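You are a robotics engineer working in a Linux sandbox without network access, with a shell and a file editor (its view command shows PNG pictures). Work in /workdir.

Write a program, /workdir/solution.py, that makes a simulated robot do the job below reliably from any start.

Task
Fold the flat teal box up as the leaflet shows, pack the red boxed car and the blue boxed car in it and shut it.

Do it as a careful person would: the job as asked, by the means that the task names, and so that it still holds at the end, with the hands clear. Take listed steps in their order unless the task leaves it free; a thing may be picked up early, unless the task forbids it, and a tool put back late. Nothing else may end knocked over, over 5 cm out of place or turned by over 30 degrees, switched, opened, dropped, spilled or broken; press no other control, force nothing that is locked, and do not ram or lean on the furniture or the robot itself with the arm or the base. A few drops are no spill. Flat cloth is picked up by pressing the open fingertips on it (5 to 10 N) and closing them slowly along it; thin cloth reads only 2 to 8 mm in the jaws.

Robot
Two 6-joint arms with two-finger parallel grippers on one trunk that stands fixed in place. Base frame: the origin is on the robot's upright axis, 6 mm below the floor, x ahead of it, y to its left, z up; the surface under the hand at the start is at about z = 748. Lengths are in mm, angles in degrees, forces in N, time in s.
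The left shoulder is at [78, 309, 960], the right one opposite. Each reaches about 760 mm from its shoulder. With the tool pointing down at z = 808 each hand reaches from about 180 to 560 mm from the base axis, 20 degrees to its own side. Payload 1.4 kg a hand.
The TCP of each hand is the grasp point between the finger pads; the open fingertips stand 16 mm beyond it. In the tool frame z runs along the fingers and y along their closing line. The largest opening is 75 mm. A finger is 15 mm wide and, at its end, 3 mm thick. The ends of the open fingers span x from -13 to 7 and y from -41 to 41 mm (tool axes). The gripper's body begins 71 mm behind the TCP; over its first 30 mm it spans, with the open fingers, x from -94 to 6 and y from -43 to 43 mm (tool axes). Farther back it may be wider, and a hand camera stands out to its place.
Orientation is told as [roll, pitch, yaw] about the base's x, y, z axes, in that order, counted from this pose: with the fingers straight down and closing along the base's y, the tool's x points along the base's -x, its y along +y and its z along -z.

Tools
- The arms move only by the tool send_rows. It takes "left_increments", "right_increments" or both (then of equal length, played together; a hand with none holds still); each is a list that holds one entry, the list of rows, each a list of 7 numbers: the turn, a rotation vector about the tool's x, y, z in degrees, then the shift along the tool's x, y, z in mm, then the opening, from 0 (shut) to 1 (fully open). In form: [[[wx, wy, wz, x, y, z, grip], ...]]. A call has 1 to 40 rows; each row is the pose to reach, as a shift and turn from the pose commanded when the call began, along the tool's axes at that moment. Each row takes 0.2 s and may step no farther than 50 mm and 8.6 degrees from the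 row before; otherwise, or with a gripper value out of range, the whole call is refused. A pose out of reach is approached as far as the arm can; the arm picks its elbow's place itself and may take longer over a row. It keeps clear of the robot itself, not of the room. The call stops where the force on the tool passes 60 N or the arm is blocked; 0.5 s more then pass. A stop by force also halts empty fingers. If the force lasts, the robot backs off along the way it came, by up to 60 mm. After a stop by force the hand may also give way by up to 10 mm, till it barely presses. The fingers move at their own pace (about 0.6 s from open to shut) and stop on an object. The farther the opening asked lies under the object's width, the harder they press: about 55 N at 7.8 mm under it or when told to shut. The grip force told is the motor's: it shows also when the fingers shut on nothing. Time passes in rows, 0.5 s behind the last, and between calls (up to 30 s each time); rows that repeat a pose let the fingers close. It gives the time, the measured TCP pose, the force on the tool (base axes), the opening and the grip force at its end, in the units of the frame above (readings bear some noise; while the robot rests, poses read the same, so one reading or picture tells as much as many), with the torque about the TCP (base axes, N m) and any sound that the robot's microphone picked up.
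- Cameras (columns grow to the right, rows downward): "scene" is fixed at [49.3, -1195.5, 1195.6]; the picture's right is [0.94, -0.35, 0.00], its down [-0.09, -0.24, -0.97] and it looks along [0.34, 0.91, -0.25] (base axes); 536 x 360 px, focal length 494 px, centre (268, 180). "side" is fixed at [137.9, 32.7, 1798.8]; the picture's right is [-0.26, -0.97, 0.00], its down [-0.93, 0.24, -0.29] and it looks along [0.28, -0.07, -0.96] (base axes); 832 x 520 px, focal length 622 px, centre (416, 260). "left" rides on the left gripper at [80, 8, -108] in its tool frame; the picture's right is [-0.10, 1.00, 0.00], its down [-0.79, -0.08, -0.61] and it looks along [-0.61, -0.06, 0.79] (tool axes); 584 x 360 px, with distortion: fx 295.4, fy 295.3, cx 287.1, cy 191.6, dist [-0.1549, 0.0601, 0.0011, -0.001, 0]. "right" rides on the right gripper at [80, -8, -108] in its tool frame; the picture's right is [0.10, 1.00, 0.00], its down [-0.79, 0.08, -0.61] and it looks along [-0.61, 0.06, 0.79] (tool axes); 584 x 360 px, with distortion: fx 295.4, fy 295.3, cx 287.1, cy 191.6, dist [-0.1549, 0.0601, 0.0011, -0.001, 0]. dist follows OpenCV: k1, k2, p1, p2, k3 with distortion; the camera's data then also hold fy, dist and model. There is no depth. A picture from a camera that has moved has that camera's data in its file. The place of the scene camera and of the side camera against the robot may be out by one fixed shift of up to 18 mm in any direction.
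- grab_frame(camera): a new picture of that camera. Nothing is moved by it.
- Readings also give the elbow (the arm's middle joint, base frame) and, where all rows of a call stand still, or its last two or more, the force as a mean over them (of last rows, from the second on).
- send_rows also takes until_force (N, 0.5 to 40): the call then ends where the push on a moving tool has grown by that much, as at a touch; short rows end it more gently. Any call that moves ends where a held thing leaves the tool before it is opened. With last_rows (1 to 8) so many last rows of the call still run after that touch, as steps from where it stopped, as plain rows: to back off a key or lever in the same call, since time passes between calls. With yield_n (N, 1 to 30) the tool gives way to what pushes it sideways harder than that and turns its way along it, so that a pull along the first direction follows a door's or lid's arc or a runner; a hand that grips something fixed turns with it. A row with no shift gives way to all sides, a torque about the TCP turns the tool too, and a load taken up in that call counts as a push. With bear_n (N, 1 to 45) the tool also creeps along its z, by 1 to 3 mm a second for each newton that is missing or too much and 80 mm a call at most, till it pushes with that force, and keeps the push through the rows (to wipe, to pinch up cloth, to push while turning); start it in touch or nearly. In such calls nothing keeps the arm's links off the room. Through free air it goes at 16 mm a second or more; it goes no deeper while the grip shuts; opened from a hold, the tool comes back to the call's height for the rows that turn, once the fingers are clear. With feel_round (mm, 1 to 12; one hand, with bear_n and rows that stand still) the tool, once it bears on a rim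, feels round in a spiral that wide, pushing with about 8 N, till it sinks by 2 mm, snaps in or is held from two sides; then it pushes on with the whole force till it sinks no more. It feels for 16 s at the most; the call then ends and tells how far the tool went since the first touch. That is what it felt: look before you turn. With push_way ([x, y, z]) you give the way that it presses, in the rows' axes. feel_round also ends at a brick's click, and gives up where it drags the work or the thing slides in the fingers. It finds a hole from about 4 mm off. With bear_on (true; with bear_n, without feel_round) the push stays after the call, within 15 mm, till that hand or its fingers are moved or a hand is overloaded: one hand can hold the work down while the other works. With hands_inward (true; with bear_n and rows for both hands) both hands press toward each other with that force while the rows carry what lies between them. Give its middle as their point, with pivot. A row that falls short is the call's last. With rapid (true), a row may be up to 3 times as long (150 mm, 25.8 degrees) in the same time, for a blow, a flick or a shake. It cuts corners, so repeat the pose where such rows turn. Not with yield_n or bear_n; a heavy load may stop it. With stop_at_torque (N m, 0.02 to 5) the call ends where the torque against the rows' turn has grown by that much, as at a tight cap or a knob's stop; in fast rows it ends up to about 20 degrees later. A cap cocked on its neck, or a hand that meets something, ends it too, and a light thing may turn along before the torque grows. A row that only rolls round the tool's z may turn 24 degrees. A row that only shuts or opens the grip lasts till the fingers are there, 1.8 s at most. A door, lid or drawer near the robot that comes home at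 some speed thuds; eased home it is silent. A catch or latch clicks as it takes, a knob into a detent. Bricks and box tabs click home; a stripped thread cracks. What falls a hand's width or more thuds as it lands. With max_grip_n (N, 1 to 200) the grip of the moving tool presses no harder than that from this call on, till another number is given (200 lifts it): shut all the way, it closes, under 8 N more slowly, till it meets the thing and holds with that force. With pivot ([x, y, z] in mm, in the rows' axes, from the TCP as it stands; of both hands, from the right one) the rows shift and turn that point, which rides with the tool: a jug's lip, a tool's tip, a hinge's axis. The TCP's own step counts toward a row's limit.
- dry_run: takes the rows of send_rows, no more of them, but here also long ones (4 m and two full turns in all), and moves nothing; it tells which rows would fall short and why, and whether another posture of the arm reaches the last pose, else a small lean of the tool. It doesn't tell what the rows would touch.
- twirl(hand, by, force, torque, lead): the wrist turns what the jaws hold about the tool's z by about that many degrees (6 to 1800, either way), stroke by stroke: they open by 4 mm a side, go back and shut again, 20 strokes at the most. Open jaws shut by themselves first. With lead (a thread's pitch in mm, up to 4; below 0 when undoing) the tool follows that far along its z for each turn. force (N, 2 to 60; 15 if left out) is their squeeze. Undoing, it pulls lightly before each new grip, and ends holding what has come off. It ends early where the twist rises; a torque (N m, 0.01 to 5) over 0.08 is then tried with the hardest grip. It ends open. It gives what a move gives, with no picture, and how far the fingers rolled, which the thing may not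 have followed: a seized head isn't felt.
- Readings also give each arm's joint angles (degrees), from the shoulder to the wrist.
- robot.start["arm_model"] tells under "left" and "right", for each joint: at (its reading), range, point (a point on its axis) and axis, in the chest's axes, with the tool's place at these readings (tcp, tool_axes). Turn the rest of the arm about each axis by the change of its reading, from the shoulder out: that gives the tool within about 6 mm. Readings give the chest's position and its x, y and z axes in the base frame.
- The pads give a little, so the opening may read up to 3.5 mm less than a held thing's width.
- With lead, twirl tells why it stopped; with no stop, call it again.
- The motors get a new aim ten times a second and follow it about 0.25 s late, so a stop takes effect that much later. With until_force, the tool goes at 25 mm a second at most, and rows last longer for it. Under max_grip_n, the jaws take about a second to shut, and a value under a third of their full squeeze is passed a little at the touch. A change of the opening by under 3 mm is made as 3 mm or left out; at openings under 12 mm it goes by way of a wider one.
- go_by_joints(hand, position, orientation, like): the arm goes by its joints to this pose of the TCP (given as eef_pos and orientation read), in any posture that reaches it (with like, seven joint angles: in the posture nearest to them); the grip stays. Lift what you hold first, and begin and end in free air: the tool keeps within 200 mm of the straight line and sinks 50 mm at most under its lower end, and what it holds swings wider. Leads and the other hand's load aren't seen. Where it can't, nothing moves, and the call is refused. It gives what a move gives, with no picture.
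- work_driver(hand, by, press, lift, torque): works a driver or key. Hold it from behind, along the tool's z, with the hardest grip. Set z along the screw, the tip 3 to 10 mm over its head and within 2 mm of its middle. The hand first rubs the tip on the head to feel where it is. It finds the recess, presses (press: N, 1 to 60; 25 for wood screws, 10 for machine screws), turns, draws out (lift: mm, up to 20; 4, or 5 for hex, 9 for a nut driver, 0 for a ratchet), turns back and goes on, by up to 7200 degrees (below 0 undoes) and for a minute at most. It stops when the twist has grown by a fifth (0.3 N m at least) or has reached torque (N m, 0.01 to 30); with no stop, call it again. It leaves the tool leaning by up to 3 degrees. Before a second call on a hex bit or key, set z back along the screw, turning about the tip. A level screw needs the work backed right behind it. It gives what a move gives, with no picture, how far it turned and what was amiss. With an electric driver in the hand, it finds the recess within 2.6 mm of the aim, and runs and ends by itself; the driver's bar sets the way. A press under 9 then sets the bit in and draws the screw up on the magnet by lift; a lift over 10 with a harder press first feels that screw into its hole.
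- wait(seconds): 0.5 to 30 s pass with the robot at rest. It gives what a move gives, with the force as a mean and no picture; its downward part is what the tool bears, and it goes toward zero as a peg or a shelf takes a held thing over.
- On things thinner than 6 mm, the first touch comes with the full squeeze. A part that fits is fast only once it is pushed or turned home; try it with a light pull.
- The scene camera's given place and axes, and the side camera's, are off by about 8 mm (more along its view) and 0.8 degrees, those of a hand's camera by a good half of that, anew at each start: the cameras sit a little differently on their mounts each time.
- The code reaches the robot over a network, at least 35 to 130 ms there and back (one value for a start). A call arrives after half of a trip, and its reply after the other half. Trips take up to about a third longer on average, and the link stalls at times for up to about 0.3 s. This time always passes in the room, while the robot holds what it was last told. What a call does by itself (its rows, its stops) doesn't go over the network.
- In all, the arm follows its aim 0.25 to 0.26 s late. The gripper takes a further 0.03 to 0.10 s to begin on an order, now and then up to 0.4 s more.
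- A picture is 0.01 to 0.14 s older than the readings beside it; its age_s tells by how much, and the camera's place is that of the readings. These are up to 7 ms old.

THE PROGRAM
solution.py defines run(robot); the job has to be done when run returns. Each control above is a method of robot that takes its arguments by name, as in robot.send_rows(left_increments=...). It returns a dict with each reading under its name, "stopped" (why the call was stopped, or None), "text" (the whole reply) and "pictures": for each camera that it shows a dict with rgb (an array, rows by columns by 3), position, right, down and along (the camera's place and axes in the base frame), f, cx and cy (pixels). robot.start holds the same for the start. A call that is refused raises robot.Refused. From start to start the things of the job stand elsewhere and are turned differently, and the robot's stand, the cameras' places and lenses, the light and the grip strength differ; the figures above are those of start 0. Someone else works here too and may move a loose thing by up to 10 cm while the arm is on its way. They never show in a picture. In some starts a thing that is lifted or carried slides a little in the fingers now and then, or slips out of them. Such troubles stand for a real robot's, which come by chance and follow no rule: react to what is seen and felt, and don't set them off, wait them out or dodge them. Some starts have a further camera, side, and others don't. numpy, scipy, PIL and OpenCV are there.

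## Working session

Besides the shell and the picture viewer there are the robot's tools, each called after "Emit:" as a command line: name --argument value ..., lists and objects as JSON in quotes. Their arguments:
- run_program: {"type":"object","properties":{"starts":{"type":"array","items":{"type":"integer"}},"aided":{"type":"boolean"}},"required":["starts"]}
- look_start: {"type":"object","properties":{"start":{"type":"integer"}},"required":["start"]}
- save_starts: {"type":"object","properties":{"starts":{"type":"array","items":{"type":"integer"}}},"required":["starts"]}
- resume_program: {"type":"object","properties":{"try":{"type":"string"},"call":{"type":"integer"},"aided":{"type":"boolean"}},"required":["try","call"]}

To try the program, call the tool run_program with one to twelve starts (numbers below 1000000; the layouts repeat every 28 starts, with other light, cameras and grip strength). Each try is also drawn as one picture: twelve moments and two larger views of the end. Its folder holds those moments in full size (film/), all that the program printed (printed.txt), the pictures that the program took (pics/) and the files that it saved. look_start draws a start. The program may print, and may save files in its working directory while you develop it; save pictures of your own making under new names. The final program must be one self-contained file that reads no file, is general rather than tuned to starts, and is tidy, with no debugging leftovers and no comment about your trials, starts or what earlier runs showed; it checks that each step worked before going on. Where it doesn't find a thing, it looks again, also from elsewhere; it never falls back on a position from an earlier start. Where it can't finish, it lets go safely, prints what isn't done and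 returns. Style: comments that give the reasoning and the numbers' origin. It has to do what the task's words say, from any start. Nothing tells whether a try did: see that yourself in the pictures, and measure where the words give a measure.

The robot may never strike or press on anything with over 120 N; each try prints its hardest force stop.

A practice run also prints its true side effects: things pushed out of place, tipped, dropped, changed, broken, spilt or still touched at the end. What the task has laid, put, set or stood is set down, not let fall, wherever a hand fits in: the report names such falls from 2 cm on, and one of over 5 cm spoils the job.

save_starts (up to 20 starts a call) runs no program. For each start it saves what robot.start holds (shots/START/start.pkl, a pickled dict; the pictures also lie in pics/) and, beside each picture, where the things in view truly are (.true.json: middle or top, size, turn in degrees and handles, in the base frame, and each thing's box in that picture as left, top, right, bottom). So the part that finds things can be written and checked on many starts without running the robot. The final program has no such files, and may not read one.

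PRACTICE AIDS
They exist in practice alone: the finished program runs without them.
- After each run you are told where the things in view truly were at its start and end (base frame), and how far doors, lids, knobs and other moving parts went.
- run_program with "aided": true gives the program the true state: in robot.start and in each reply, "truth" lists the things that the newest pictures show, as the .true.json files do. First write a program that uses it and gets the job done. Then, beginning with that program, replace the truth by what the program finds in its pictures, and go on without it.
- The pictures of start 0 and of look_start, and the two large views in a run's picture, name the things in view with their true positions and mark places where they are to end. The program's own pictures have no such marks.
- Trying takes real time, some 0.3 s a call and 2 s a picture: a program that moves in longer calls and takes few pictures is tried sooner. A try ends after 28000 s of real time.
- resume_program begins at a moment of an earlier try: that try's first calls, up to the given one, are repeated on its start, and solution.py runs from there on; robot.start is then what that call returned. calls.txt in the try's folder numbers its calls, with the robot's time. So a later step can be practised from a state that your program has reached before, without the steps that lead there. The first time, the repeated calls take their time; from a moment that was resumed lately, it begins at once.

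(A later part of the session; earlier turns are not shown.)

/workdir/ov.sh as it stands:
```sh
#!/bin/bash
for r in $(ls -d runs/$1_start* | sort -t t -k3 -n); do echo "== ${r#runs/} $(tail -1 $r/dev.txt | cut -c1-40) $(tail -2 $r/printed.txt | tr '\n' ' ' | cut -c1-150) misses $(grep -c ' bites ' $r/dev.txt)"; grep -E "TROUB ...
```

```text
truly, parts that move: flat teal box right back ear turns from 90 (shut) to 0 (open) degrees: 0 at the start, -1.9 to 172 on the way, 89.6 at the end; flat teal box right side turns from 90 (shut) to 0 (open) degrees: 0 at the start, 0 to 135.3 on the way, 89.7 at the end; flat teal box right lid wing turns from 90 (shut) to 0 (open) degrees: 0 at the start, 0 to 172 on the way, 92.7 at the end; flat teal box back wall turns from 90 (shut) to 0 (open) degrees: -0 at the start, -1.7 to 90.7 on the way, 87.3 at the end; flat teal box left front ear turns from 90 (shut) to 0 (open) degrees: -0 at the start, -74.6 to 138.8 on the way, 89.5 at the end; flat teal box right front ear turns from 90 (shut) to 0 (open) degrees: -0 at the start, -1.9 to 146.5 on the way, 89.5 at the end; flat teal box wall top turns from 90 (shut) to 0 (open) degrees: -0 at the start, -0 to 85.7 on the way, 83.1 at the end; flat teal box inner wall turns from 90 (shut) to 0 (open) degrees: 0 at the start, 0 to 119 on the way, 95.9 at the end

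start 25: the program ran to its end; ended at 807 s after 385 calls; force stops 0; side effects: boxed car broken; picture: runs/087_start25/film.png
truly, at the start (base frame, mm): flat teal box middle [298.0, 83.0, 738.0], turned -102.0 degrees; boxed car middle [300.0, 368.0, 750.0], turned -48.0 degrees; flat teal box inside top [300.0, 82.0, 740.0], turned -102.0 degrees; boxed car middle [362.0, -146.0, 750.0], turned 77.0 degrees; flat teal box right side middle [278.0, -13.0, 738.0], turned to 0.0 degrees (shut 90.0, open 0.0); flat teal box right front ear middle [187.0, 6.0, 738.0], turned to -0.0 degrees (shut 90.0, open 0.0); flat teal box right back ear middle [367.0, -32.0, 738.0], turned to 0.0 degrees (shut 90.0, open 0.0); flat teal box front wall middle [209.0, 101.0, 738.0], turned to -0.0 degrees (shut 90.0, open 0.0); flat teal box back wall middle [387.0, 64.0, 738.0], turned to -0.0 degrees (shut 90.0, open 0.0); flat teal box wall top middle [185.0, 106.0, 738.0], turned to -0.0 degrees (shut 90.0, open 0.0); flat teal box inner wall middle [161.0, 111.0, 738.0], turned to 0.0 degrees (shut 90.0, open 0.0); flat teal box right lid wing middle [456.0, -40.0, 738.0], turned to 0.0 degrees (shut 90.0, open 0.0); flat teal box left side middle [318.0, 179.0, 738.0], turned to 0.0 degrees (shut 90.0, open 0.0); flat teal box lid middle [471.0, 47.0, 738.0], turned to -0.0 degrees (shut 90.0, open 0.0); flat teal box left front ear middle [227.0, 197.0, 738.0], turned to -0.0 degrees (shut 90.0, open 0.0); flat teal box left back ear middle [406.0, 160.0, 738.0], turned to 0.0 degrees (shut 90.0, open 0.0)
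truly, at the end (base frame, mm): flat teal box middle [334.0, 30.0, 738.0], turned -158.0 degrees; boxed car middle [364.0, 37.0, 753.0], turned -68.0 degrees; flat teal box inside top [335.0, 29.0, 740.0], turned -158.0 degrees; carburetor middle [282.0, -362.0, 750.0], turned -86.0 degrees; intake manifold middle [391.0, -274.0, 749.0], turned -86.0 degrees; flat teal box wall top middle [309.0, 91.0, 782.0], turned to 83.2 degrees (shut 90.0, open 0.0); finned valve cover middle [392.0, -355.0, 746.0], turned -86.0 degrees; flat teal box left front ear middle [355.0, 110.0, 760.0], turned to 89.5 degrees (shut 90.0, open 0.0); flat teal box front wall middle [308.0, 94.0, 760.0], turned to 89.3 degrees (shut 90.0, open 0.0); flat teal box inner wall middle [310.0, 88.0, 761.0], turned to 95.8 degrees (shut 90.0, open 0.0); flat teal box lid flap middle [312.0, 84.0, 764.0], turned to 86.5 degrees (shut 90.0, open 0.0); flat teal box right front ear middle [263.0, 72.0, 760.0], turned to 89.5 degrees (shut 90.0, open 0.0); flat teal box left lid wing middle [402.0, 53.0, 765.0], turned to 90.3 degrees (shut 90.0, open 0.0); flat teal box left side middle [405.0, 59.0, 760.0], turned to 89.9 degrees (shut 90.0, open 0.0); flat teal box lid middle [337.0, 24.0, 781.0], turned to 92.9 degrees (shut 90.0, open 0.0); flat teal box right back ear middle [310.0, -51.0, 760.0], turned to 89.4 degrees (shut 90.0, open 0.0)
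truly, parts that move: flat teal box right side turns from 90 (shut) to 0 (open) degrees: 0 at the start, 0 to 130.6 on the way, 89.1 at the end; flat teal box right front ear turns from 90 (shut) to 0 (open) degrees: -0 at the start, -0 to 144.9 on the way, 89.5 at the end; flat teal box right back ear turns from 90 (shut) to 0 (open) degrees: 0 at the start, -0.3 to 172 on the way, 89.4 at the end; flat teal box front wall turns from 90 (shut) to 0 (open) degrees: -0 at the start, -0 to 90.7 on the way, 89.3 at the end; flat teal box back wall turns from 90 (shut) to 0 (open) degrees: -0 at the start, -1.3 to 90.6 on the way, 87 at the end; flat teal box wall top turns from 90 (shut) to 0 (open) degrees: -0 at the start, -0 to 98.5 on the way, 83.2 at the end; flat teal box inner wall turns from 90 (shut) to 0 (open) degrees: 0 at the start, 0 to 120 on the way, 95.8 at the end; flat teal box right lid wing turns from 90 (shut) to 0 (open) degrees: 0 at the start, -0.4 to 172 on the way, 90.5 at the end

start 26: the program ran to its end; ended at 792 s after 384 calls; force stops 0; side effects: none; picture: runs/087_start26/film.png
truly, at the start (base frame, mm): flat teal box middle [357.0, -22.0, 745.0], turned -62.0 degrees; boxed car middle [457.0, 216.0, 760.0], turned -52.0 degrees; flat teal box inside top [359.0, -21.0, 747.0], turned -62.0 degrees; boxed car middle [463.0, -257.0, 759.0], turned -145.0 degrees; carburetor middle [325.0, -520.0, 757.0], turned -90.0 degrees; crank pulley middle [330.0, -440.0, 752.0], turned -90.0 degrees; finned valve cover middle [435.0, -521.0, 753.0], turned -90.0 degrees; flat teal box left side middle [310.0, 64.0, 745.0], turned to 0.0 degrees (shut 90.0, open 0.0); intake manifold middle [440.0, -441.0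, 756.0], turned -90.0 degrees; flat teal box left front ear middle [229.0, 20.0, 745.0], turned to -0.0 degrees (shut 90.0, open 0.0); flat teal box left back ear middle [390.0, 107.0, 745.0], turned to 0.0 degrees (shut 90.0, open 0.0); flat teal box front wall middle [277.0, -65.0, 745.0], turned to -0.0 degrees (shut 90.0, open 0.0); flat teal box wall top middle [255.0, -77.0, 745.0], turned to -0.0 degrees (shut 90.0, open 0.0); flat teal box inner wall middle [234.0, -89.0, 745.0], turned to 0.0 degrees (shut 90.0, open 0.0); flat teal box back wall middle [437.0, 21.0, 745.0], turned to -0.0 degrees (shut 90.0, open 0.0); flat teal box left lid wing middle [473.0, 140.0, 745.0], turned to 0.0 degrees (shut 90.0, open 0.0)
truly, at the end (base frame, mm): flat teal box middle [340.0, 40.0, 745.0], turned -154.0 degrees; boxed car middle [369.0, 49.0, 762.0], turned -64.0 degrees; flat teal box inside top [341.0, 39.0, 747.0], turned -154.0 degrees; boxed car middle [317.0, 23.0, 762.0], turned -64.0 degrees; square mast middle [427.0, 359.0, 831.0], turned -90.0 degrees; battery cover middle [287.0, 321.0, 757.0], turned -90.0 degrees; flat teal box wall top middle [311.0, 100.0, 789.0], turned to 80.9 degrees (shut 90.0, open 0.0); flat teal box left front ear middle [356.0, 121.0, 767.0], turned to 89.5 degrees (shut 90.0, open 0.0); flat teal box front wall middle [310.0, 103.0, 767.0], turned to 89.4 degrees (shut 90.0, open 0.0); flat teal box inner wall middle [313.0, 96.0, 768.0], turned to 98.0 degrees (shut 90.0, open 0.0); flat teal box lid flap middle [315.0, 92.0, 766.0], turned to 84.5 degrees (shut 90.0, open 0.0); flat teal box right front ear middle [267.0, 78.0, 767.0], turned to 89.5 degrees (shut 90.0, open 0.0); flat teal box right back ear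 middle [322.0, -42.0, 767.0], turned to 89.3 degrees (shut 90.0, open 0.0); flat teal box left side middle [409.0, 73.0, 767.0], turned to 89.7 degrees (shut 90.0, open 0.0); flat teal box left lid wing middle [407.0, 67.0, 769.0], turned to 91.2 degrees (shut 90.0, open 0.0); flat teal box lid middle [343.0, 34.0, 786.0], turned to 95.1 degrees (shut 90.0, open 0.0)
truly, parts that move: flat teal box left side turns from 90 (shut) to 0 (open) degrees: 0 at the start, 0 to 158.6 on the way, 89.7 at the end; flat teal box left front ear turns from 90 (shut) to 0 (open) degrees: -0 at the start, -70.1 to 142 on the way, 89.5 at the end; flat teal box left back ear turns from 90 (shut) to 0 (open) degrees: 0 at the start, -70 to 172 on the way, 90.5 at the end; flat teal box front wall turns from 90 (shut) to 0 (open) degrees: -0 at the start, -0 to 90.7 on the way, 89.4 at the end; flat teal box wall top turns from 90 (shut) to 0 (open) degrees: -0 at the start, -0 to 84.2 on the way, 80.9 at the end; flat teal box inner wall turns from 90 (shut) to 0 (open) degrees: 0 at the start, 0 to 118.5 on the way, 98 at the end; flat teal box back wall turns from 90 (shut) to 0 (open) degrees: -0 at the start, -1.2 to 90.6 on the way, 87.2 at the end; flat teal box left lid wing turns from 90 (shut) to 0 (open) degrees: 0 at the start, 0 to 172 on the way, 91.2 at the end

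start 27: the program ran to its end; ended at 809 s after 406 calls; force stops 1, the hardest at 60 N; side effects: none; picture: runs/087_start27/film.png
truly, at the start (base frame, mm): flat teal box middle [352.0, 36.0, 745.0], turned -109.0 degrees; boxed car middle [465.0, 217.0, 758.0], turned -138.0 degrees; flat teal box inside top [353.0, 35.0, 746.0], turned -109.0 degrees; boxed car middle [365.0, -216.0, 758.0], turned 68.0 degrees; square mast middle [379.0, 407.0, 825.0], turned -92.0 degrees; flat teal box right side middle [319.0, -57.0, 745.0], turned to 0.0 degrees (shut 90.0, open 0.0); start tree base middle [381.0, 577.0, 763.0], turned -92.0 degrees; knurled top nut middle [234.0, 529.0, 754.0], turned 178.0 degrees; white lamp pod middle [234.0, 619.0, 755.0], turned -92.0 degrees; flat teal box right back ear middle [404.0, -86.0, 745.0], turned to 0.0 degrees (shut 90.0, open 0.0); block battery middle [241.0, 453.0, 754.0], turned -92.0 degrees; flat teal box right front ear middle [232.0, -26.0, 745.0], turned to -0.0 degrees (shut 90.0, open 0.0); flat teal box back wall middle [437.0, 6.0, 745.0], turned to -0.0 degrees (shut 90.0, open 0.0); flat teal box front wall middle [266.0, 66.0, 745.0], turned to -0.0 degrees (shut 90.0, open 0.0); battery cover middle [238.0, 373.0, 756.0], turned -92.0 degrees; flat teal box right lid wing middle [492.0, -106.0, 745.0], turned to 0.0 degrees (shut 90.0, open 0.0)
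truly, at the end (base frame, mm): flat teal box middle [324.0, 43.0, 745.0], turned -155.0 degrees; boxed car middle [354.0, 52.0, 761.0], turned 115.0 degrees; flat teal box inside top [324.0, 41.0, 746.0], turned -155.0 degrees; boxed car middle [299.0, 22.0, 761.0], turned 114.0 degrees; square mast middle [379.0, 407.0, 825.0], turned -92.0 degrees; battery cover middle [238.0, 373.0, 756.0], turned -92.0 degrees; flat teal box wall top middle [296.0, 103.0, 789.0], turned to 80.5 degrees (shut 90.0, open 0.0); flat teal box left front ear middle [341.0, 123.0, 767.0], turned to 89.5 degrees (shut 90.0, open 0.0); intake manifold middle [365.0, -393.0, 756.0], turned -92.0 degrees; crank pulley middle [255.0, -388.0, 752.0], turned -92.0 degrees; flat teal box front wall middle [295.0, 106.0, 767.0], turned to 89.4 degrees (shut 90.0, open 0.0); flat teal box inner wall middle [298.0, 99.0, 768.0], turned to 98.4 degrees (shut 90.0, open 0.0); flat teal box lid flap middle [299.0, 95.0, 771.0], turned to 86.6 degrees (shut 90.0, open 0.0); flat teal box right front ear middle [251.0, 82.0, 767.0], turned to 89.5 degrees (shut 90.0, open 0.0); flat teal box left lid wing middle [390.0, 68.0, 772.0], turned to 93.0 degrees (shut 90.0, open 0.0); flat teal box left side middle [393.0, 75.0, 767.0], turned to 89.1 degrees (shut 90.0, open 0.0)
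truly, parts that move: flat teal box right side turns from 90 (shut) to 0 (open) degrees: 0 at the start, 0 to 134.5 on the way, 89.1 at the end; flat teal box right back ear turns from 90 (shut) to 0 (open) degrees: 0 at the start, -1.3 to 172 on the way, 89.5 at the end; flat teal box right front ear turns from 90 (shut) to 0 (open) degrees: -0 at the start, -0.7 to 146.3 on the way, 89.5 at the end; flat teal box back wall turns from 90 (shut) to 0 (open) degrees: -0 at the start, -2.9 to 90.6 on the way, 87.1 at the end; flat teal box front wall turns from 90 (shut) to 0 (open) degrees: -0 at the start, -0 to 90.7 on the way, 89.4 at the end; flat teal box right lid wing turns from 90 (shut) to 0 (open) degrees: 0 at the start, 0 to 170.9 on the way, 94.4 at the end; flat teal box left front ear turns from 90 (shut) to 0 (open) degrees: -0 at the start, -51.3 to 152.3 on the way, 89.5 at the end; flat teal box left side turns from 90 (shut) to 0 (open) degrees: 0 at the start, 0 to 153.3 on the way, 89.1 at the end
```

```bash
cd /workdir && ./ov.sh 087 | cut -c1-220 | head -120
```

```text
== 087_start2 585 1137s DONE  misses 0
26 stopped in row 5 (right hand): the held thing left the tool lay_out:1797 put_aside:1285 set_car_down:1260  
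190 stopped in row 3 (left hand): the held thing left the tool fold_front:1831 roll_inner_wall:1596 <405 25 734 -49 0> IW68 LFE94 WT66
224 stopped in row 3 (left hand): the held thing left the tool fold_front:1831 roll_inner_wall:1596 <408 25 734 -49 0> FW89 IW77 LS85
285 the tabs did not click home fold_front:1832 lock_tabs:1645  
359 the tabs did not click home fold_front:1832 lock_tabs:1645  
555 1079s NOTE ['the right forearm leant on something, up to 18 N']
== 087_start7 425 893s DONE  misses 0
48 stopped in row 1 (left hand): the held thing left the tool lay_out:1804 raise_side_wall:1409 crease:1391 straddle:1459  
314 stopped in row 9 (right hand): the held thing left the tool fold_wings:1846 <genexpr>:1846 crease:1391 straddle:1449 <320 58 734 -65 1> FL31
== 087_start16 405 811s DONE  misses 1
36 84s NOTE ['heard: crack']
242 486s NOTE ['stopped in row 13 (right hand): the arm was blocked one']
242 stopped in row 13 (right hand): the arm was blocked fold_wings:1846 <genexpr>:1846 crease:1391 straddle:1447 <379 50 737 -78 0> RW16
== 087_start19 385 782s DONE  misses 0
90 stopped in row 7 (left hand): the held thing left the tool fold_sides:1815 raise_side_wall:1409 crease:1391 straddle:1449 <337 6 742 1 0> LS27
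311 636s NOTE ['the right forearm leant on something, up to 16 N']
== 087_start20 384 798s DONE  misses 1
== 087_start21 392 788s DONE  misses 0
37 stopped in row 7 (left hand): the held thing left the tool lay_out:1804 raise_side_wall:1409 crease:1391 straddle:1449 <350 57 740 32 0> RS24
103 stopped in row 7 (left hand): the held thing left the tool fold_sides:1815 raise_side_wall:1409 crease:1391 straddle:1449 <343 -3 740 1 0> LS28
== 087_start22 367 743s DONE  misses 0
== 087_start23 409 847s DONE  misses 0
90 stopped in row 7 (right hand): the held thing left the tool fold_sides:1815 raise_side_wall:1409 crease:1391 straddle:1449 <330 -23 739 -1 0> LS26
277 stopped in row 9 (right hand): the held thing left the tool fold_wings:1846 <genexpr>:1846 crease:1391 straddle:1449 <314 47 740 -71 1> LW31
== 087_start24 388 830s DONE  misses 1
== 087_start25 385 807s DONE  misses 0
33 85s NOTE ['heard: crack']
253 stopped in row 9 (right hand): the held thing left the tool fold_wings:1846 <genexpr>:1846 crease:1391 straddle:1449 <327 53 740 -69 1> FL1 LW31
311 655s NOTE ['the right forearm leant on something, up to 10 N']
356 749s NOTE ['the right forearm leant on something, up to 8 N']
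357 754s NOTE ['the right forearm leant on something, up to 9 N']
== 087_start26 384 792s DONE  misses 0
273 stopped in row 9 (right hand): the held thing left the tool fold_wings:1846 <genexpr>:1846 crease:1391 straddle:1449 <332 64 746 -65 0> FL31
== 087_start27 406 809s DONE  misses 0
175 354s NOTE ["left hand out of reach, approached as far as the arm can: row 1 (row 1: the arm can't take that pose from this posture; short by 0.0 m
179 359s NOTE ["left hand out of reach, approached as far as the arm can: row 1 (row 1: the arm can't take that pose from this posture; short by 0.0 m
234 477s NOTE ['stopped in row 9 (right hand): the force on the tool passed its limit at 60 N (the readings are from after the stop) one']
234 stopped in row 9 (right hand): the force on the tool passed its limit at 60 N (the readings are from after the stop) fold_wings:1846 <genexpr>:184
325 the red car is not where it was pack_red:1859 pack:1298 pick_car:1237  WT80
```

```bash
cd /workdir && cat src/h*.py
```

```text
# ------------------------------------------------ moving the box and the cars

# Places of the box (x, y, yaw) where both arms reach the creases of a stage.
FOR_SIDES, FOR_FRONT = (334, 0, 0), (398, 22, -49)
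FOR_BACK, FOR_WING, FOR_LID = (325, 60, -66), (380, 60, -77), (332, 32, -66)
# Where the cars wait (x, y, the camera's heading), clear of the box in all of them.
WAITING = {'red': (492, 215, 180), 'blue': (250, -252, 270)}
CAR_GRIP = 6                                # N: under 8 the jaws shut slowly, and don't crush a carton
OVER_WALL = 64                              # a car's underside while it crosses a wall of 45 mm
SIDE_WALLS = 'right wall', 'left wall'
FRONT_HOLD = vec(-65.5, 25, 20), tool(270, 15, 90)


def wall_hold(angle, name='right wall', along=35, lean=10, camera=180):
    """Fingertips low on a side wall that stands at `angle`."""
    point = Shape({name: angle}).spot(name, 14, along, CARD / 2)[0]
    return point, turn(PANELS[name].axis * (angle - 90)) @ tool(camera, lean)


def tipped(hold, edge, angle):
    """The hold when the tray is tipped about its floor's edge at u = `edge`."""
    R = turn(V * np.copysign(angle, edge))
    return U * edge + R @ (hold[0] - U * edge), R @ hold[1]


def on_car(place, height, camera, pitch=0, cant=0, opening=0):
    """Pose with the fingertips at `height` on both sides of a car.  The pads
    widen away from the camera, so their middle lies 6 mm from the tips."""
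    R = tool(camera, np.hypot(pitch, cant), camera + atan(cant, pitch))
    return Pose(place + Z * height + heading(camera) * 6 - TIP * R[:, 2], R, opening, np.zeros(6))


class Mover(Bench):
    def between(self, start, place, t):
        """The box's frame part of the way to a place.  It stays near the robot
        for as long as it can, since the leaflet stands close behind the lid."""
        x, y = place[:2] - start.origin[:2]
        return Frame(start.origin + vec(t * x - t * (1 - t) * abs(x), t * y, 0),
                     start.yaw + t * wrap(place[2] - start.yaw))

    @staticmethod
    def slide(arm, spot, way, R, gap):
        """Draw a thing along with the fingertips, which grip it just better than the table does."""
        press = -Z * 8
        arm.go(arm.at(spot + Z * 8, R, gap), step=15)
        arm.go(arm.at(spot, R, gap), arm.at(spot, R, gap, force=press),
               arm.at(spot + way, R, gap, force=press + 3 * way / max(norm(way), 10)), step=7, rest=1)
        arm.go(arm.at(spot + way, R, gap), arm.at(spot + way + Z * 100, R, gap), rest=1)

    def drag(self, x, y):
        """Slide the flat blank toward a place."""
        shift = (x, y) - self.frame.origin[:2]
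        way = np.r_[shift * 110 / max(110, norm(shift)), 0] @ self.frame.axes
        spot = (self.frame.from_base(self.on_table(385, 0).origin) - way / 2).clip(-60, 60) + Z * CARD
        arm = self.left if self.frame.to_base(spot + way / 2)[1] > 0 else self.right
        camera = 130 * arm.sign - self.frame.yaw
        R = tool(camera, 10, camera)
        self.hover(arm, spot + Z * 85, R)
        self.slide(arm, spot, way, R, OPEN)
        self.frame = Frame(self.frame.to_base(0.85 * way), self.frame.yaw)
        self.look(arm)
        DEV.note('dragged')  #dev
        self.park(arm)

    def pinch(self, arm, hold):
        """Take hold of a standing wall."""
        (point, R), thickness = hold, 8.8 if hold is FRONT_HOLD else 2.2        # as the jaws read them
        self.hover(arm, point - R[:, 2] * 70, R, 32)
        arm.go(arm.at(point, R, 32), step=12)
        expect(arm.tip()[2] < point[2] + 9, 'the fingers did not get down over the wall')
        arm.jaws(0, grip=48, rest=3)
        DEV.note('pinched', arm)  #dev
        expect(abs(arm.width - thickness) < 1 + thickness / 4, 'the wall is not between the fingers')
        self.holder = arm

    def carry(self, arm, hold, place):
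        """Slide the box by the wall that is held."""
        start, poses = arm.frame, []
        for t in sweep(0, 1, 0.2):
            arm.frame = self.between(start, place, t)
            poses.append(arm.at(*hold))
        self.place, self.frame = place, self.on_table(*place)
        arm.go(*poses, step=8, swing=3, rest=2)
        DEV.note('carried', arm)  #dev

    def unpinch(self, arm, hold):
        point, R = hold
        arm.go(arm.at(point, R))
        arm.jaws(24)
        self.holder = None
        arm.go(arm.at(point - R[:, 2] * 65, R, 24), step=20)

    def let_go(self):
        """Ease off, set down a car that is held, and draw back along the fingers."""
        for arm in sorted(self.arms, key=lambda arm: arm is self.holder):
            p, R = arm.pose()
            here, height = Pose(p, R, arm.aim.opening, np.zeros(6)), p[2] - self.frame.origin[2]
            with suppress(Trouble):
                arm.travel(here)
                if arm is self.carrier and arm.width > 20:
                    arm.go(here._replace(p=p - Z * (height - TIP - 6)), step=7, rest=2)
            with suppress(Trouble):
                arm.jaws(min(OPEN, arm.width + 16) if arm.width > 1 else 0)
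                arm.go(arm.aim._replace(p=arm.aim.p - R[:, 2] * np.clip(170 - height, 0, 80)), step=15)
        self.holder = self.carrier = None
        for arm in self.arms:
            with suppress(Trouble):
                self.park(arm)
                self.link.resync(arm)
        DEV.note('let go')  #dev

    def wall_holds(self, place):
        """Holds by which an arm gets the box to a place or part of the way, the best first."""
        walls = [name for name in SIDE_WALLS if self.angles[name] > 48]
        holds = [(arm, wall_hold(self.angles[name], name, along, lean, camera)) for lean, along, name, camera, arm in
                 product((0, 12, -12, 22, -22), (0, 35, -35), walls, (180, 0), self.arms)]
        if self.angles['front wall'] == 90:             # locked; later the lid stands between the side walls
            holds.insert(0, (self.left, FRONT_HOLD))
        for t, (arm, hold) in product((1, 0.75, 0.5, 0.25), holds):
            (point, R), poses = hold, []
            for part in (0, t / 2, t):
                arm.frame = self.between(self.frame, place, part)
                poses += [arm.at(point, R), arm.at(point - R[:, 2] * 70, R)]
            if arm.can_reach(*poses, elbow=40):
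                yield arm, hold, (*arm.frame.origin[:2], arm.frame.yaw)

    def hold_at(self, arm, hold, place):
        """Have the box at a place, held by a wall and pressed to the table."""
        if not self.holder:
            self.pinch(arm, hold)
        if not self.is_at(place):
            self.carry(arm, hold, place)
        self.place = place
        arm.go(arm.at(*hold, force=-Z * 6), rest=1)

    def bring(self, place, slack=1):
        """Move the box to a place by one of its side walls."""
        for _ in range(5):
            if self.is_at(place, slack):
                self.place = place
                return
            self.place = None
            self.park(*self.arms)
            arm, hold, goal = next(self.wall_holds(place), (None,) * 3)
            expect(arm, 'no wall is within reach')
            DEV.say('bring', arm.name, hold[0], np.round(goal))  #dev
            self.pinch(arm, hold)
            self.carry(arm, hold, goal)
            self.unpinch(arm, hold)
            arm.jaws(OPEN, rest=2)
            self.look(arm)
            self.park(arm)
        raise Trouble('the box does not get to its place')

    def grasp(self, arm, place, yaw):
        """The most upright grasp of a car, if any is within reach: camera, pitch, cant."""
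        home = atan(*(arm.points[0] - place)[1::-1]) % 360
        for lean in sorted(range(-32, 41, 8), key=abs):
            for camera in sorted((yaw % 360, (yaw + 180) % 360), key=lambda c: abs(c - home)):
                grasp = camera, lean * cos(home - camera), np.clip(lean * sin(home - camera), -14, 14)
                if arm.can_reach(on_car(place, 5, *grasp), on_car(place, 70, *grasp)):
                    return grasp

    def draw_out(self, arm, colour):
        """Slide a car out from under the robot's shelf by the far end of its top."""
        car = self.cars[colour]
        expect(car.place[0] < SHELF_EDGE[0] + 90, f'the {colour} car is out of reach')
        arm.frame, R = Frame(car.place, 0), tool(150 * arm.sign, 44)
        spot, way = heading(car.yaw) * cos(car.yaw) * 26 + vec(4, 0, CAR_HEIGHT), U * (275 - car.place[0])
        arm.travel(arm.at(spot + way + Z * 80, R))
        self.slide(arm, spot, way, R, 0)
        self.cars[colour] = car._replace(place=car.place + 0.85 * way)

    def pick_car(self, arm, colour):
        """Grip a car and raise it just off the table."""
        for _ in range(6):
            car = self.cars[colour]
            grasp = self.grasp(arm, car.place, car.yaw)
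            if not grasp:
                self.draw_out(arm, colour)
                continue
            arm.travel(on_car(car.place, 70, *grasp, OPEN), rest=2)
            arm.trim()
            views = [View(arm, self.link.picture(arm))]
            seen = self.cars[colour] = find_car(views, colour, car.place, 110)
            DEV.car(self, views, colour)  #dev
            expect(seen.score > CAR_SCORE, f'the {colour} car is not where it was')
            if norm(seen.place - car.place) < 15 and abs(wrap(seen.yaw - car.yaw, 180)) < 12:
                break
        else:
            raise Trouble(f'the hand does not get over the {colour} car')
        self.cars[colour] = seen._replace(score=0)       # its place is in doubt until it is set down
        grasp = (grasp[0] + wrap(seen.yaw - grasp[0], 180),) + grasp[1:]
        arm.go(on_car(seen.place, 55, *grasp, 66), on_car(seen.place, 8, *grasp, 66), step=12, rest=1)
        expect(norm(arm.pose()[0] - arm.aim.p) < 10, f'the fingers did not get down beside the {colour} car')
        arm.jaws(0, grip=CAR_GRIP, rest=2)
        DEV.note(f'gripped {colour} {np.round(grasp)}', arm)  #dev
        expect(20 < arm.width < 46, f'the {colour} car is not between the fingers')
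        self.carrier = arm
        arm.go(on_car(seen.place, 19, *grasp), step=6)
        return grasp[:2]

    def carry_car(self, arm, colour, stops, pitch=0):
        """Carry it by way of (place, height of its underside, camera) stops."""
        arm.go(*(on_car(place, 8 + height, camera, pitch) for place, height, camera in stops), step=14, swing=6, rest=1)
        expect(arm.width > 20, f'the {colour} car has left the fingers')

    def set_car_down(self, arm, colour, place, camera, pitch=0):
        # Aiming low makes up for the arm's friction, so the car stands before it is let go.
        arm.go(on_car(place, 4, camera, pitch), step=7, rest=2)
        DEV.note(f'set {colour} {arm.pose()[0] - arm.aim.p}', arm)  #dev
        expect(arm.pose()[0][2] < arm.aim.p[2] + 13, f'the {colour} car does not get down')
        opening = arm.width + 12
        arm.go(on_car(place, 7, camera, pitch), on_car(place, 7, camera, pitch, 0, opening))
        self.carrier = None
        arm.go(on_car(place, 75, camera, pitch, 0, opening), step=15, grip=200)
        self.cars[colour] = self.cars[colour]._replace(place=place, yaw=camera, score=1)

    def put_aside(self, colour):
        """Move a car to its waiting place, unless the blank still lies there."""
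        x, y, camera = WAITING[colour]
        goal = self.on_table(x, y, camera)
        outline = self.frame.from_base(goal.to_base(np.c_[CAR_RIM[:, :2] * (105, 170), 0 * CAR_RIM[:, 0]]))
        if any(panel.covers(outline).any() for panel in PANELS.values()):
            return
        self.seek_car(colour)
        if norm(self.cars[colour].place - goal.origin) < 10 and abs(wrap(self.cars[colour].yaw - camera, 180)) < 20:
            return
        arm = self.arm_for(colour)
        first, pitch = self.pick_car(arm, colour)
        start = self.cars[colour].place
        # The way bends toward the middle of the table, where nothing else stands.
        middle = (start + 2 * goal.origin) / 3 - V * arm.sign * min(30, 0.1 * norm(start - goal.origin))
        self.carry_car(arm, colour, [(middle, 11, camera), (goal.origin, 11, camera)], pitch)
        self.set_car_down(arm, colour, goal.origin, camera, pitch)
        self.park(arm)

    def is_packed(self, colour):
        car = self.cars[colour]
        return car.score > CAR_SCORE and PANELS['floor'].covers(self.frame.from_base(car.place) * 1.25)

    def pack(self, colour):
        """Set a car in its half of the tray.  It goes low as far as it can."""
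        arm = self.arm_for(colour)
        self.seek_car(colour)
        if self.is_packed(colour):
            return
        first, pitch = self.pick_car(arm, colour)
        goal = self.frame.to_base((2, 30 * arm.sign, CARD))
        if arm is self.left:
            beside, camera = self.frame.to_base((0, 125, 0)), (self.frame.yaw + 180) % 360
            before = camera
        else:                               # between the lid and the robot's body
            beside, camera, before = self.frame.to_base((100, -130, 0)), self.frame.yaw % 360, 264
        self.carry_car(arm, colour, [((self.cars[colour].place + beside) / 2, 11, (first + before) / 2),
                                     (beside, 11, before), (beside, OVER_WALL, before)], pitch)
        over = OVER_WALL + max(0, arm.aim.p[2] - arm.pose()[0][2])       # the loaded arm sags
        DEV.note(f'over {over:.0f}', arm)  #dev
        self.carry_car(arm, colour, [(beside, over, before), ((beside + goal) / 2, over, before),
                                     (goal, over - 4, camera), (goal, 15, camera)], pitch)
        self.set_car_down(arm, colour, goal, camera, pitch)
        arm.jaws(OPEN, rest=2)
        views = [self.look(arm)]
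        self.cars[colour] = find_car(views, colour, goal, 40)
        DEV.car(self, views, colour)  #dev
        expect(self.is_packed(colour), f'the {colour} car is not in the box')
```

```bash
cd /workdir && grep -n -B14 -A6 crack runs/087_start16/dev.txt | cut -c1-260; echo ======; grep -n -B14 -A6 crack runs/087_start25/dev.txt | cut -c1-260
```

```text
1-19 24s misfits [1.  1.2 0.7 0.9 1.  0.8 0.6 0.1 0.1 0.6 0.6 3.4]
2-19 24s anchor [ 2.6  3.2 -0. ] 1.6
3-19 24s car red [473.5 135.  736. ] 12 score 0.79 err [ 2.1 -1.6 -0.1]
4-19 24s car blue [ 342. -302.  736.] 128 score 0.58 err [ 0.1 -1.8 -0.1]
5-19 24s SAVED 1
6-21 51s car red [472.  133.5 736. ] 12 score 0.93 err [ 0.6 -3.1 -0.1]
7-23 56s gripped red [192.   0.  -0.] [465.8 131.7 745.6] 36.0 g5 <316 -48 736 -14 0> 
8-26 61s set red [-0.7 -0.9  4.5] [485.2 214.2 744.5] 36.0 g5  
9-31 70s car blue [ 339. -299.  736.] 125 score 0.92 err [-2.9  1.2 -2.6]
10-33 75s gripped blue [125.   0.   0.] [ 335.  -293.9  742.9] 38.8 g4  
11:36 84s NOTE ['heard: crack']
12-36 84s set blue [-0.9 -0.6  2.4] [ 249.1 -258.6  742.4] 34.1 g6  
13-39 90s stance right ('right wall', 20) [-1.  0.  0.] [ 0.  0. -1.]
14-42 93s look r 1.00/229 [-1.3  0.9 -0.7  0.1]
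15-45 102s shut [ 19.3 -57.9  -4.3] 68.2 g17 <316 -50 736 -14 0> 
16-46 105s broken [ 19.1 -50.8  -2.8] 64.5 g16  RS34
17-47 107s top 61 61 [ 19.6 -47.8  -0.8] 57.4 g9  RS63
======
1-19 26s misfits [1.9 1.3 1.3 1.1 0.6 0.7 0.8 0.4 0.2 0.2 0.2 3.6]
2-19 26s anchor [-1.2  5.4 -0.8] 2.0
3-19 26s car red [290.  371.5 737.2] 132 score 0.59 err [ 1.1 -1.8 -1.5]
4-19 26s car blue [ 368.5 -138.5  737.2] 78 score 0.67 err [-0.1 -0.3 -1.5]
5-19 26s SAVED 1
6-21 58s car red [288.5 378.  737.2] 132 score 0.61 err [-0.4  4.7 -1.5]
7-23 64s gripped red [132.   0.   0.] [284.6 383.6 745.2] 34.0 g6 <298 83 738 -12 0> 
8-26 71s set red [-0.1  2.7  2.3] [485.8 217.7 743.6] 34.0 g6  
9-31 79s car blue [ 368.5 -138.5  737.2] 80 score 0.93 err [-0.1 -0.3  1. ]
10:33 85s NOTE ['heard: crack']
11-33 85s gripped blue [260.   0.  -0.] [ 368.4 -143.4  745.7] 30.0 g14  
12-36 91s set blue [2.2 2.4 4.6] [ 252.3 -255.6  745.8] 28.9 g6  
13-39 97s stance left ('right wall', 40) [-1.  0.  0.] [ 0.  0. -1.]
14-42 101s look l 0.99/225 [-1.6 -1.2  0.1 -0. ]
15-45 110s shut [ 35.9 -48.3  -8.6] 68.0 g17 <298 82 738 -12 0> 
16-46 113s broken [ 33.7 -43.6  -7.6] 64.8 g17  RS33
```

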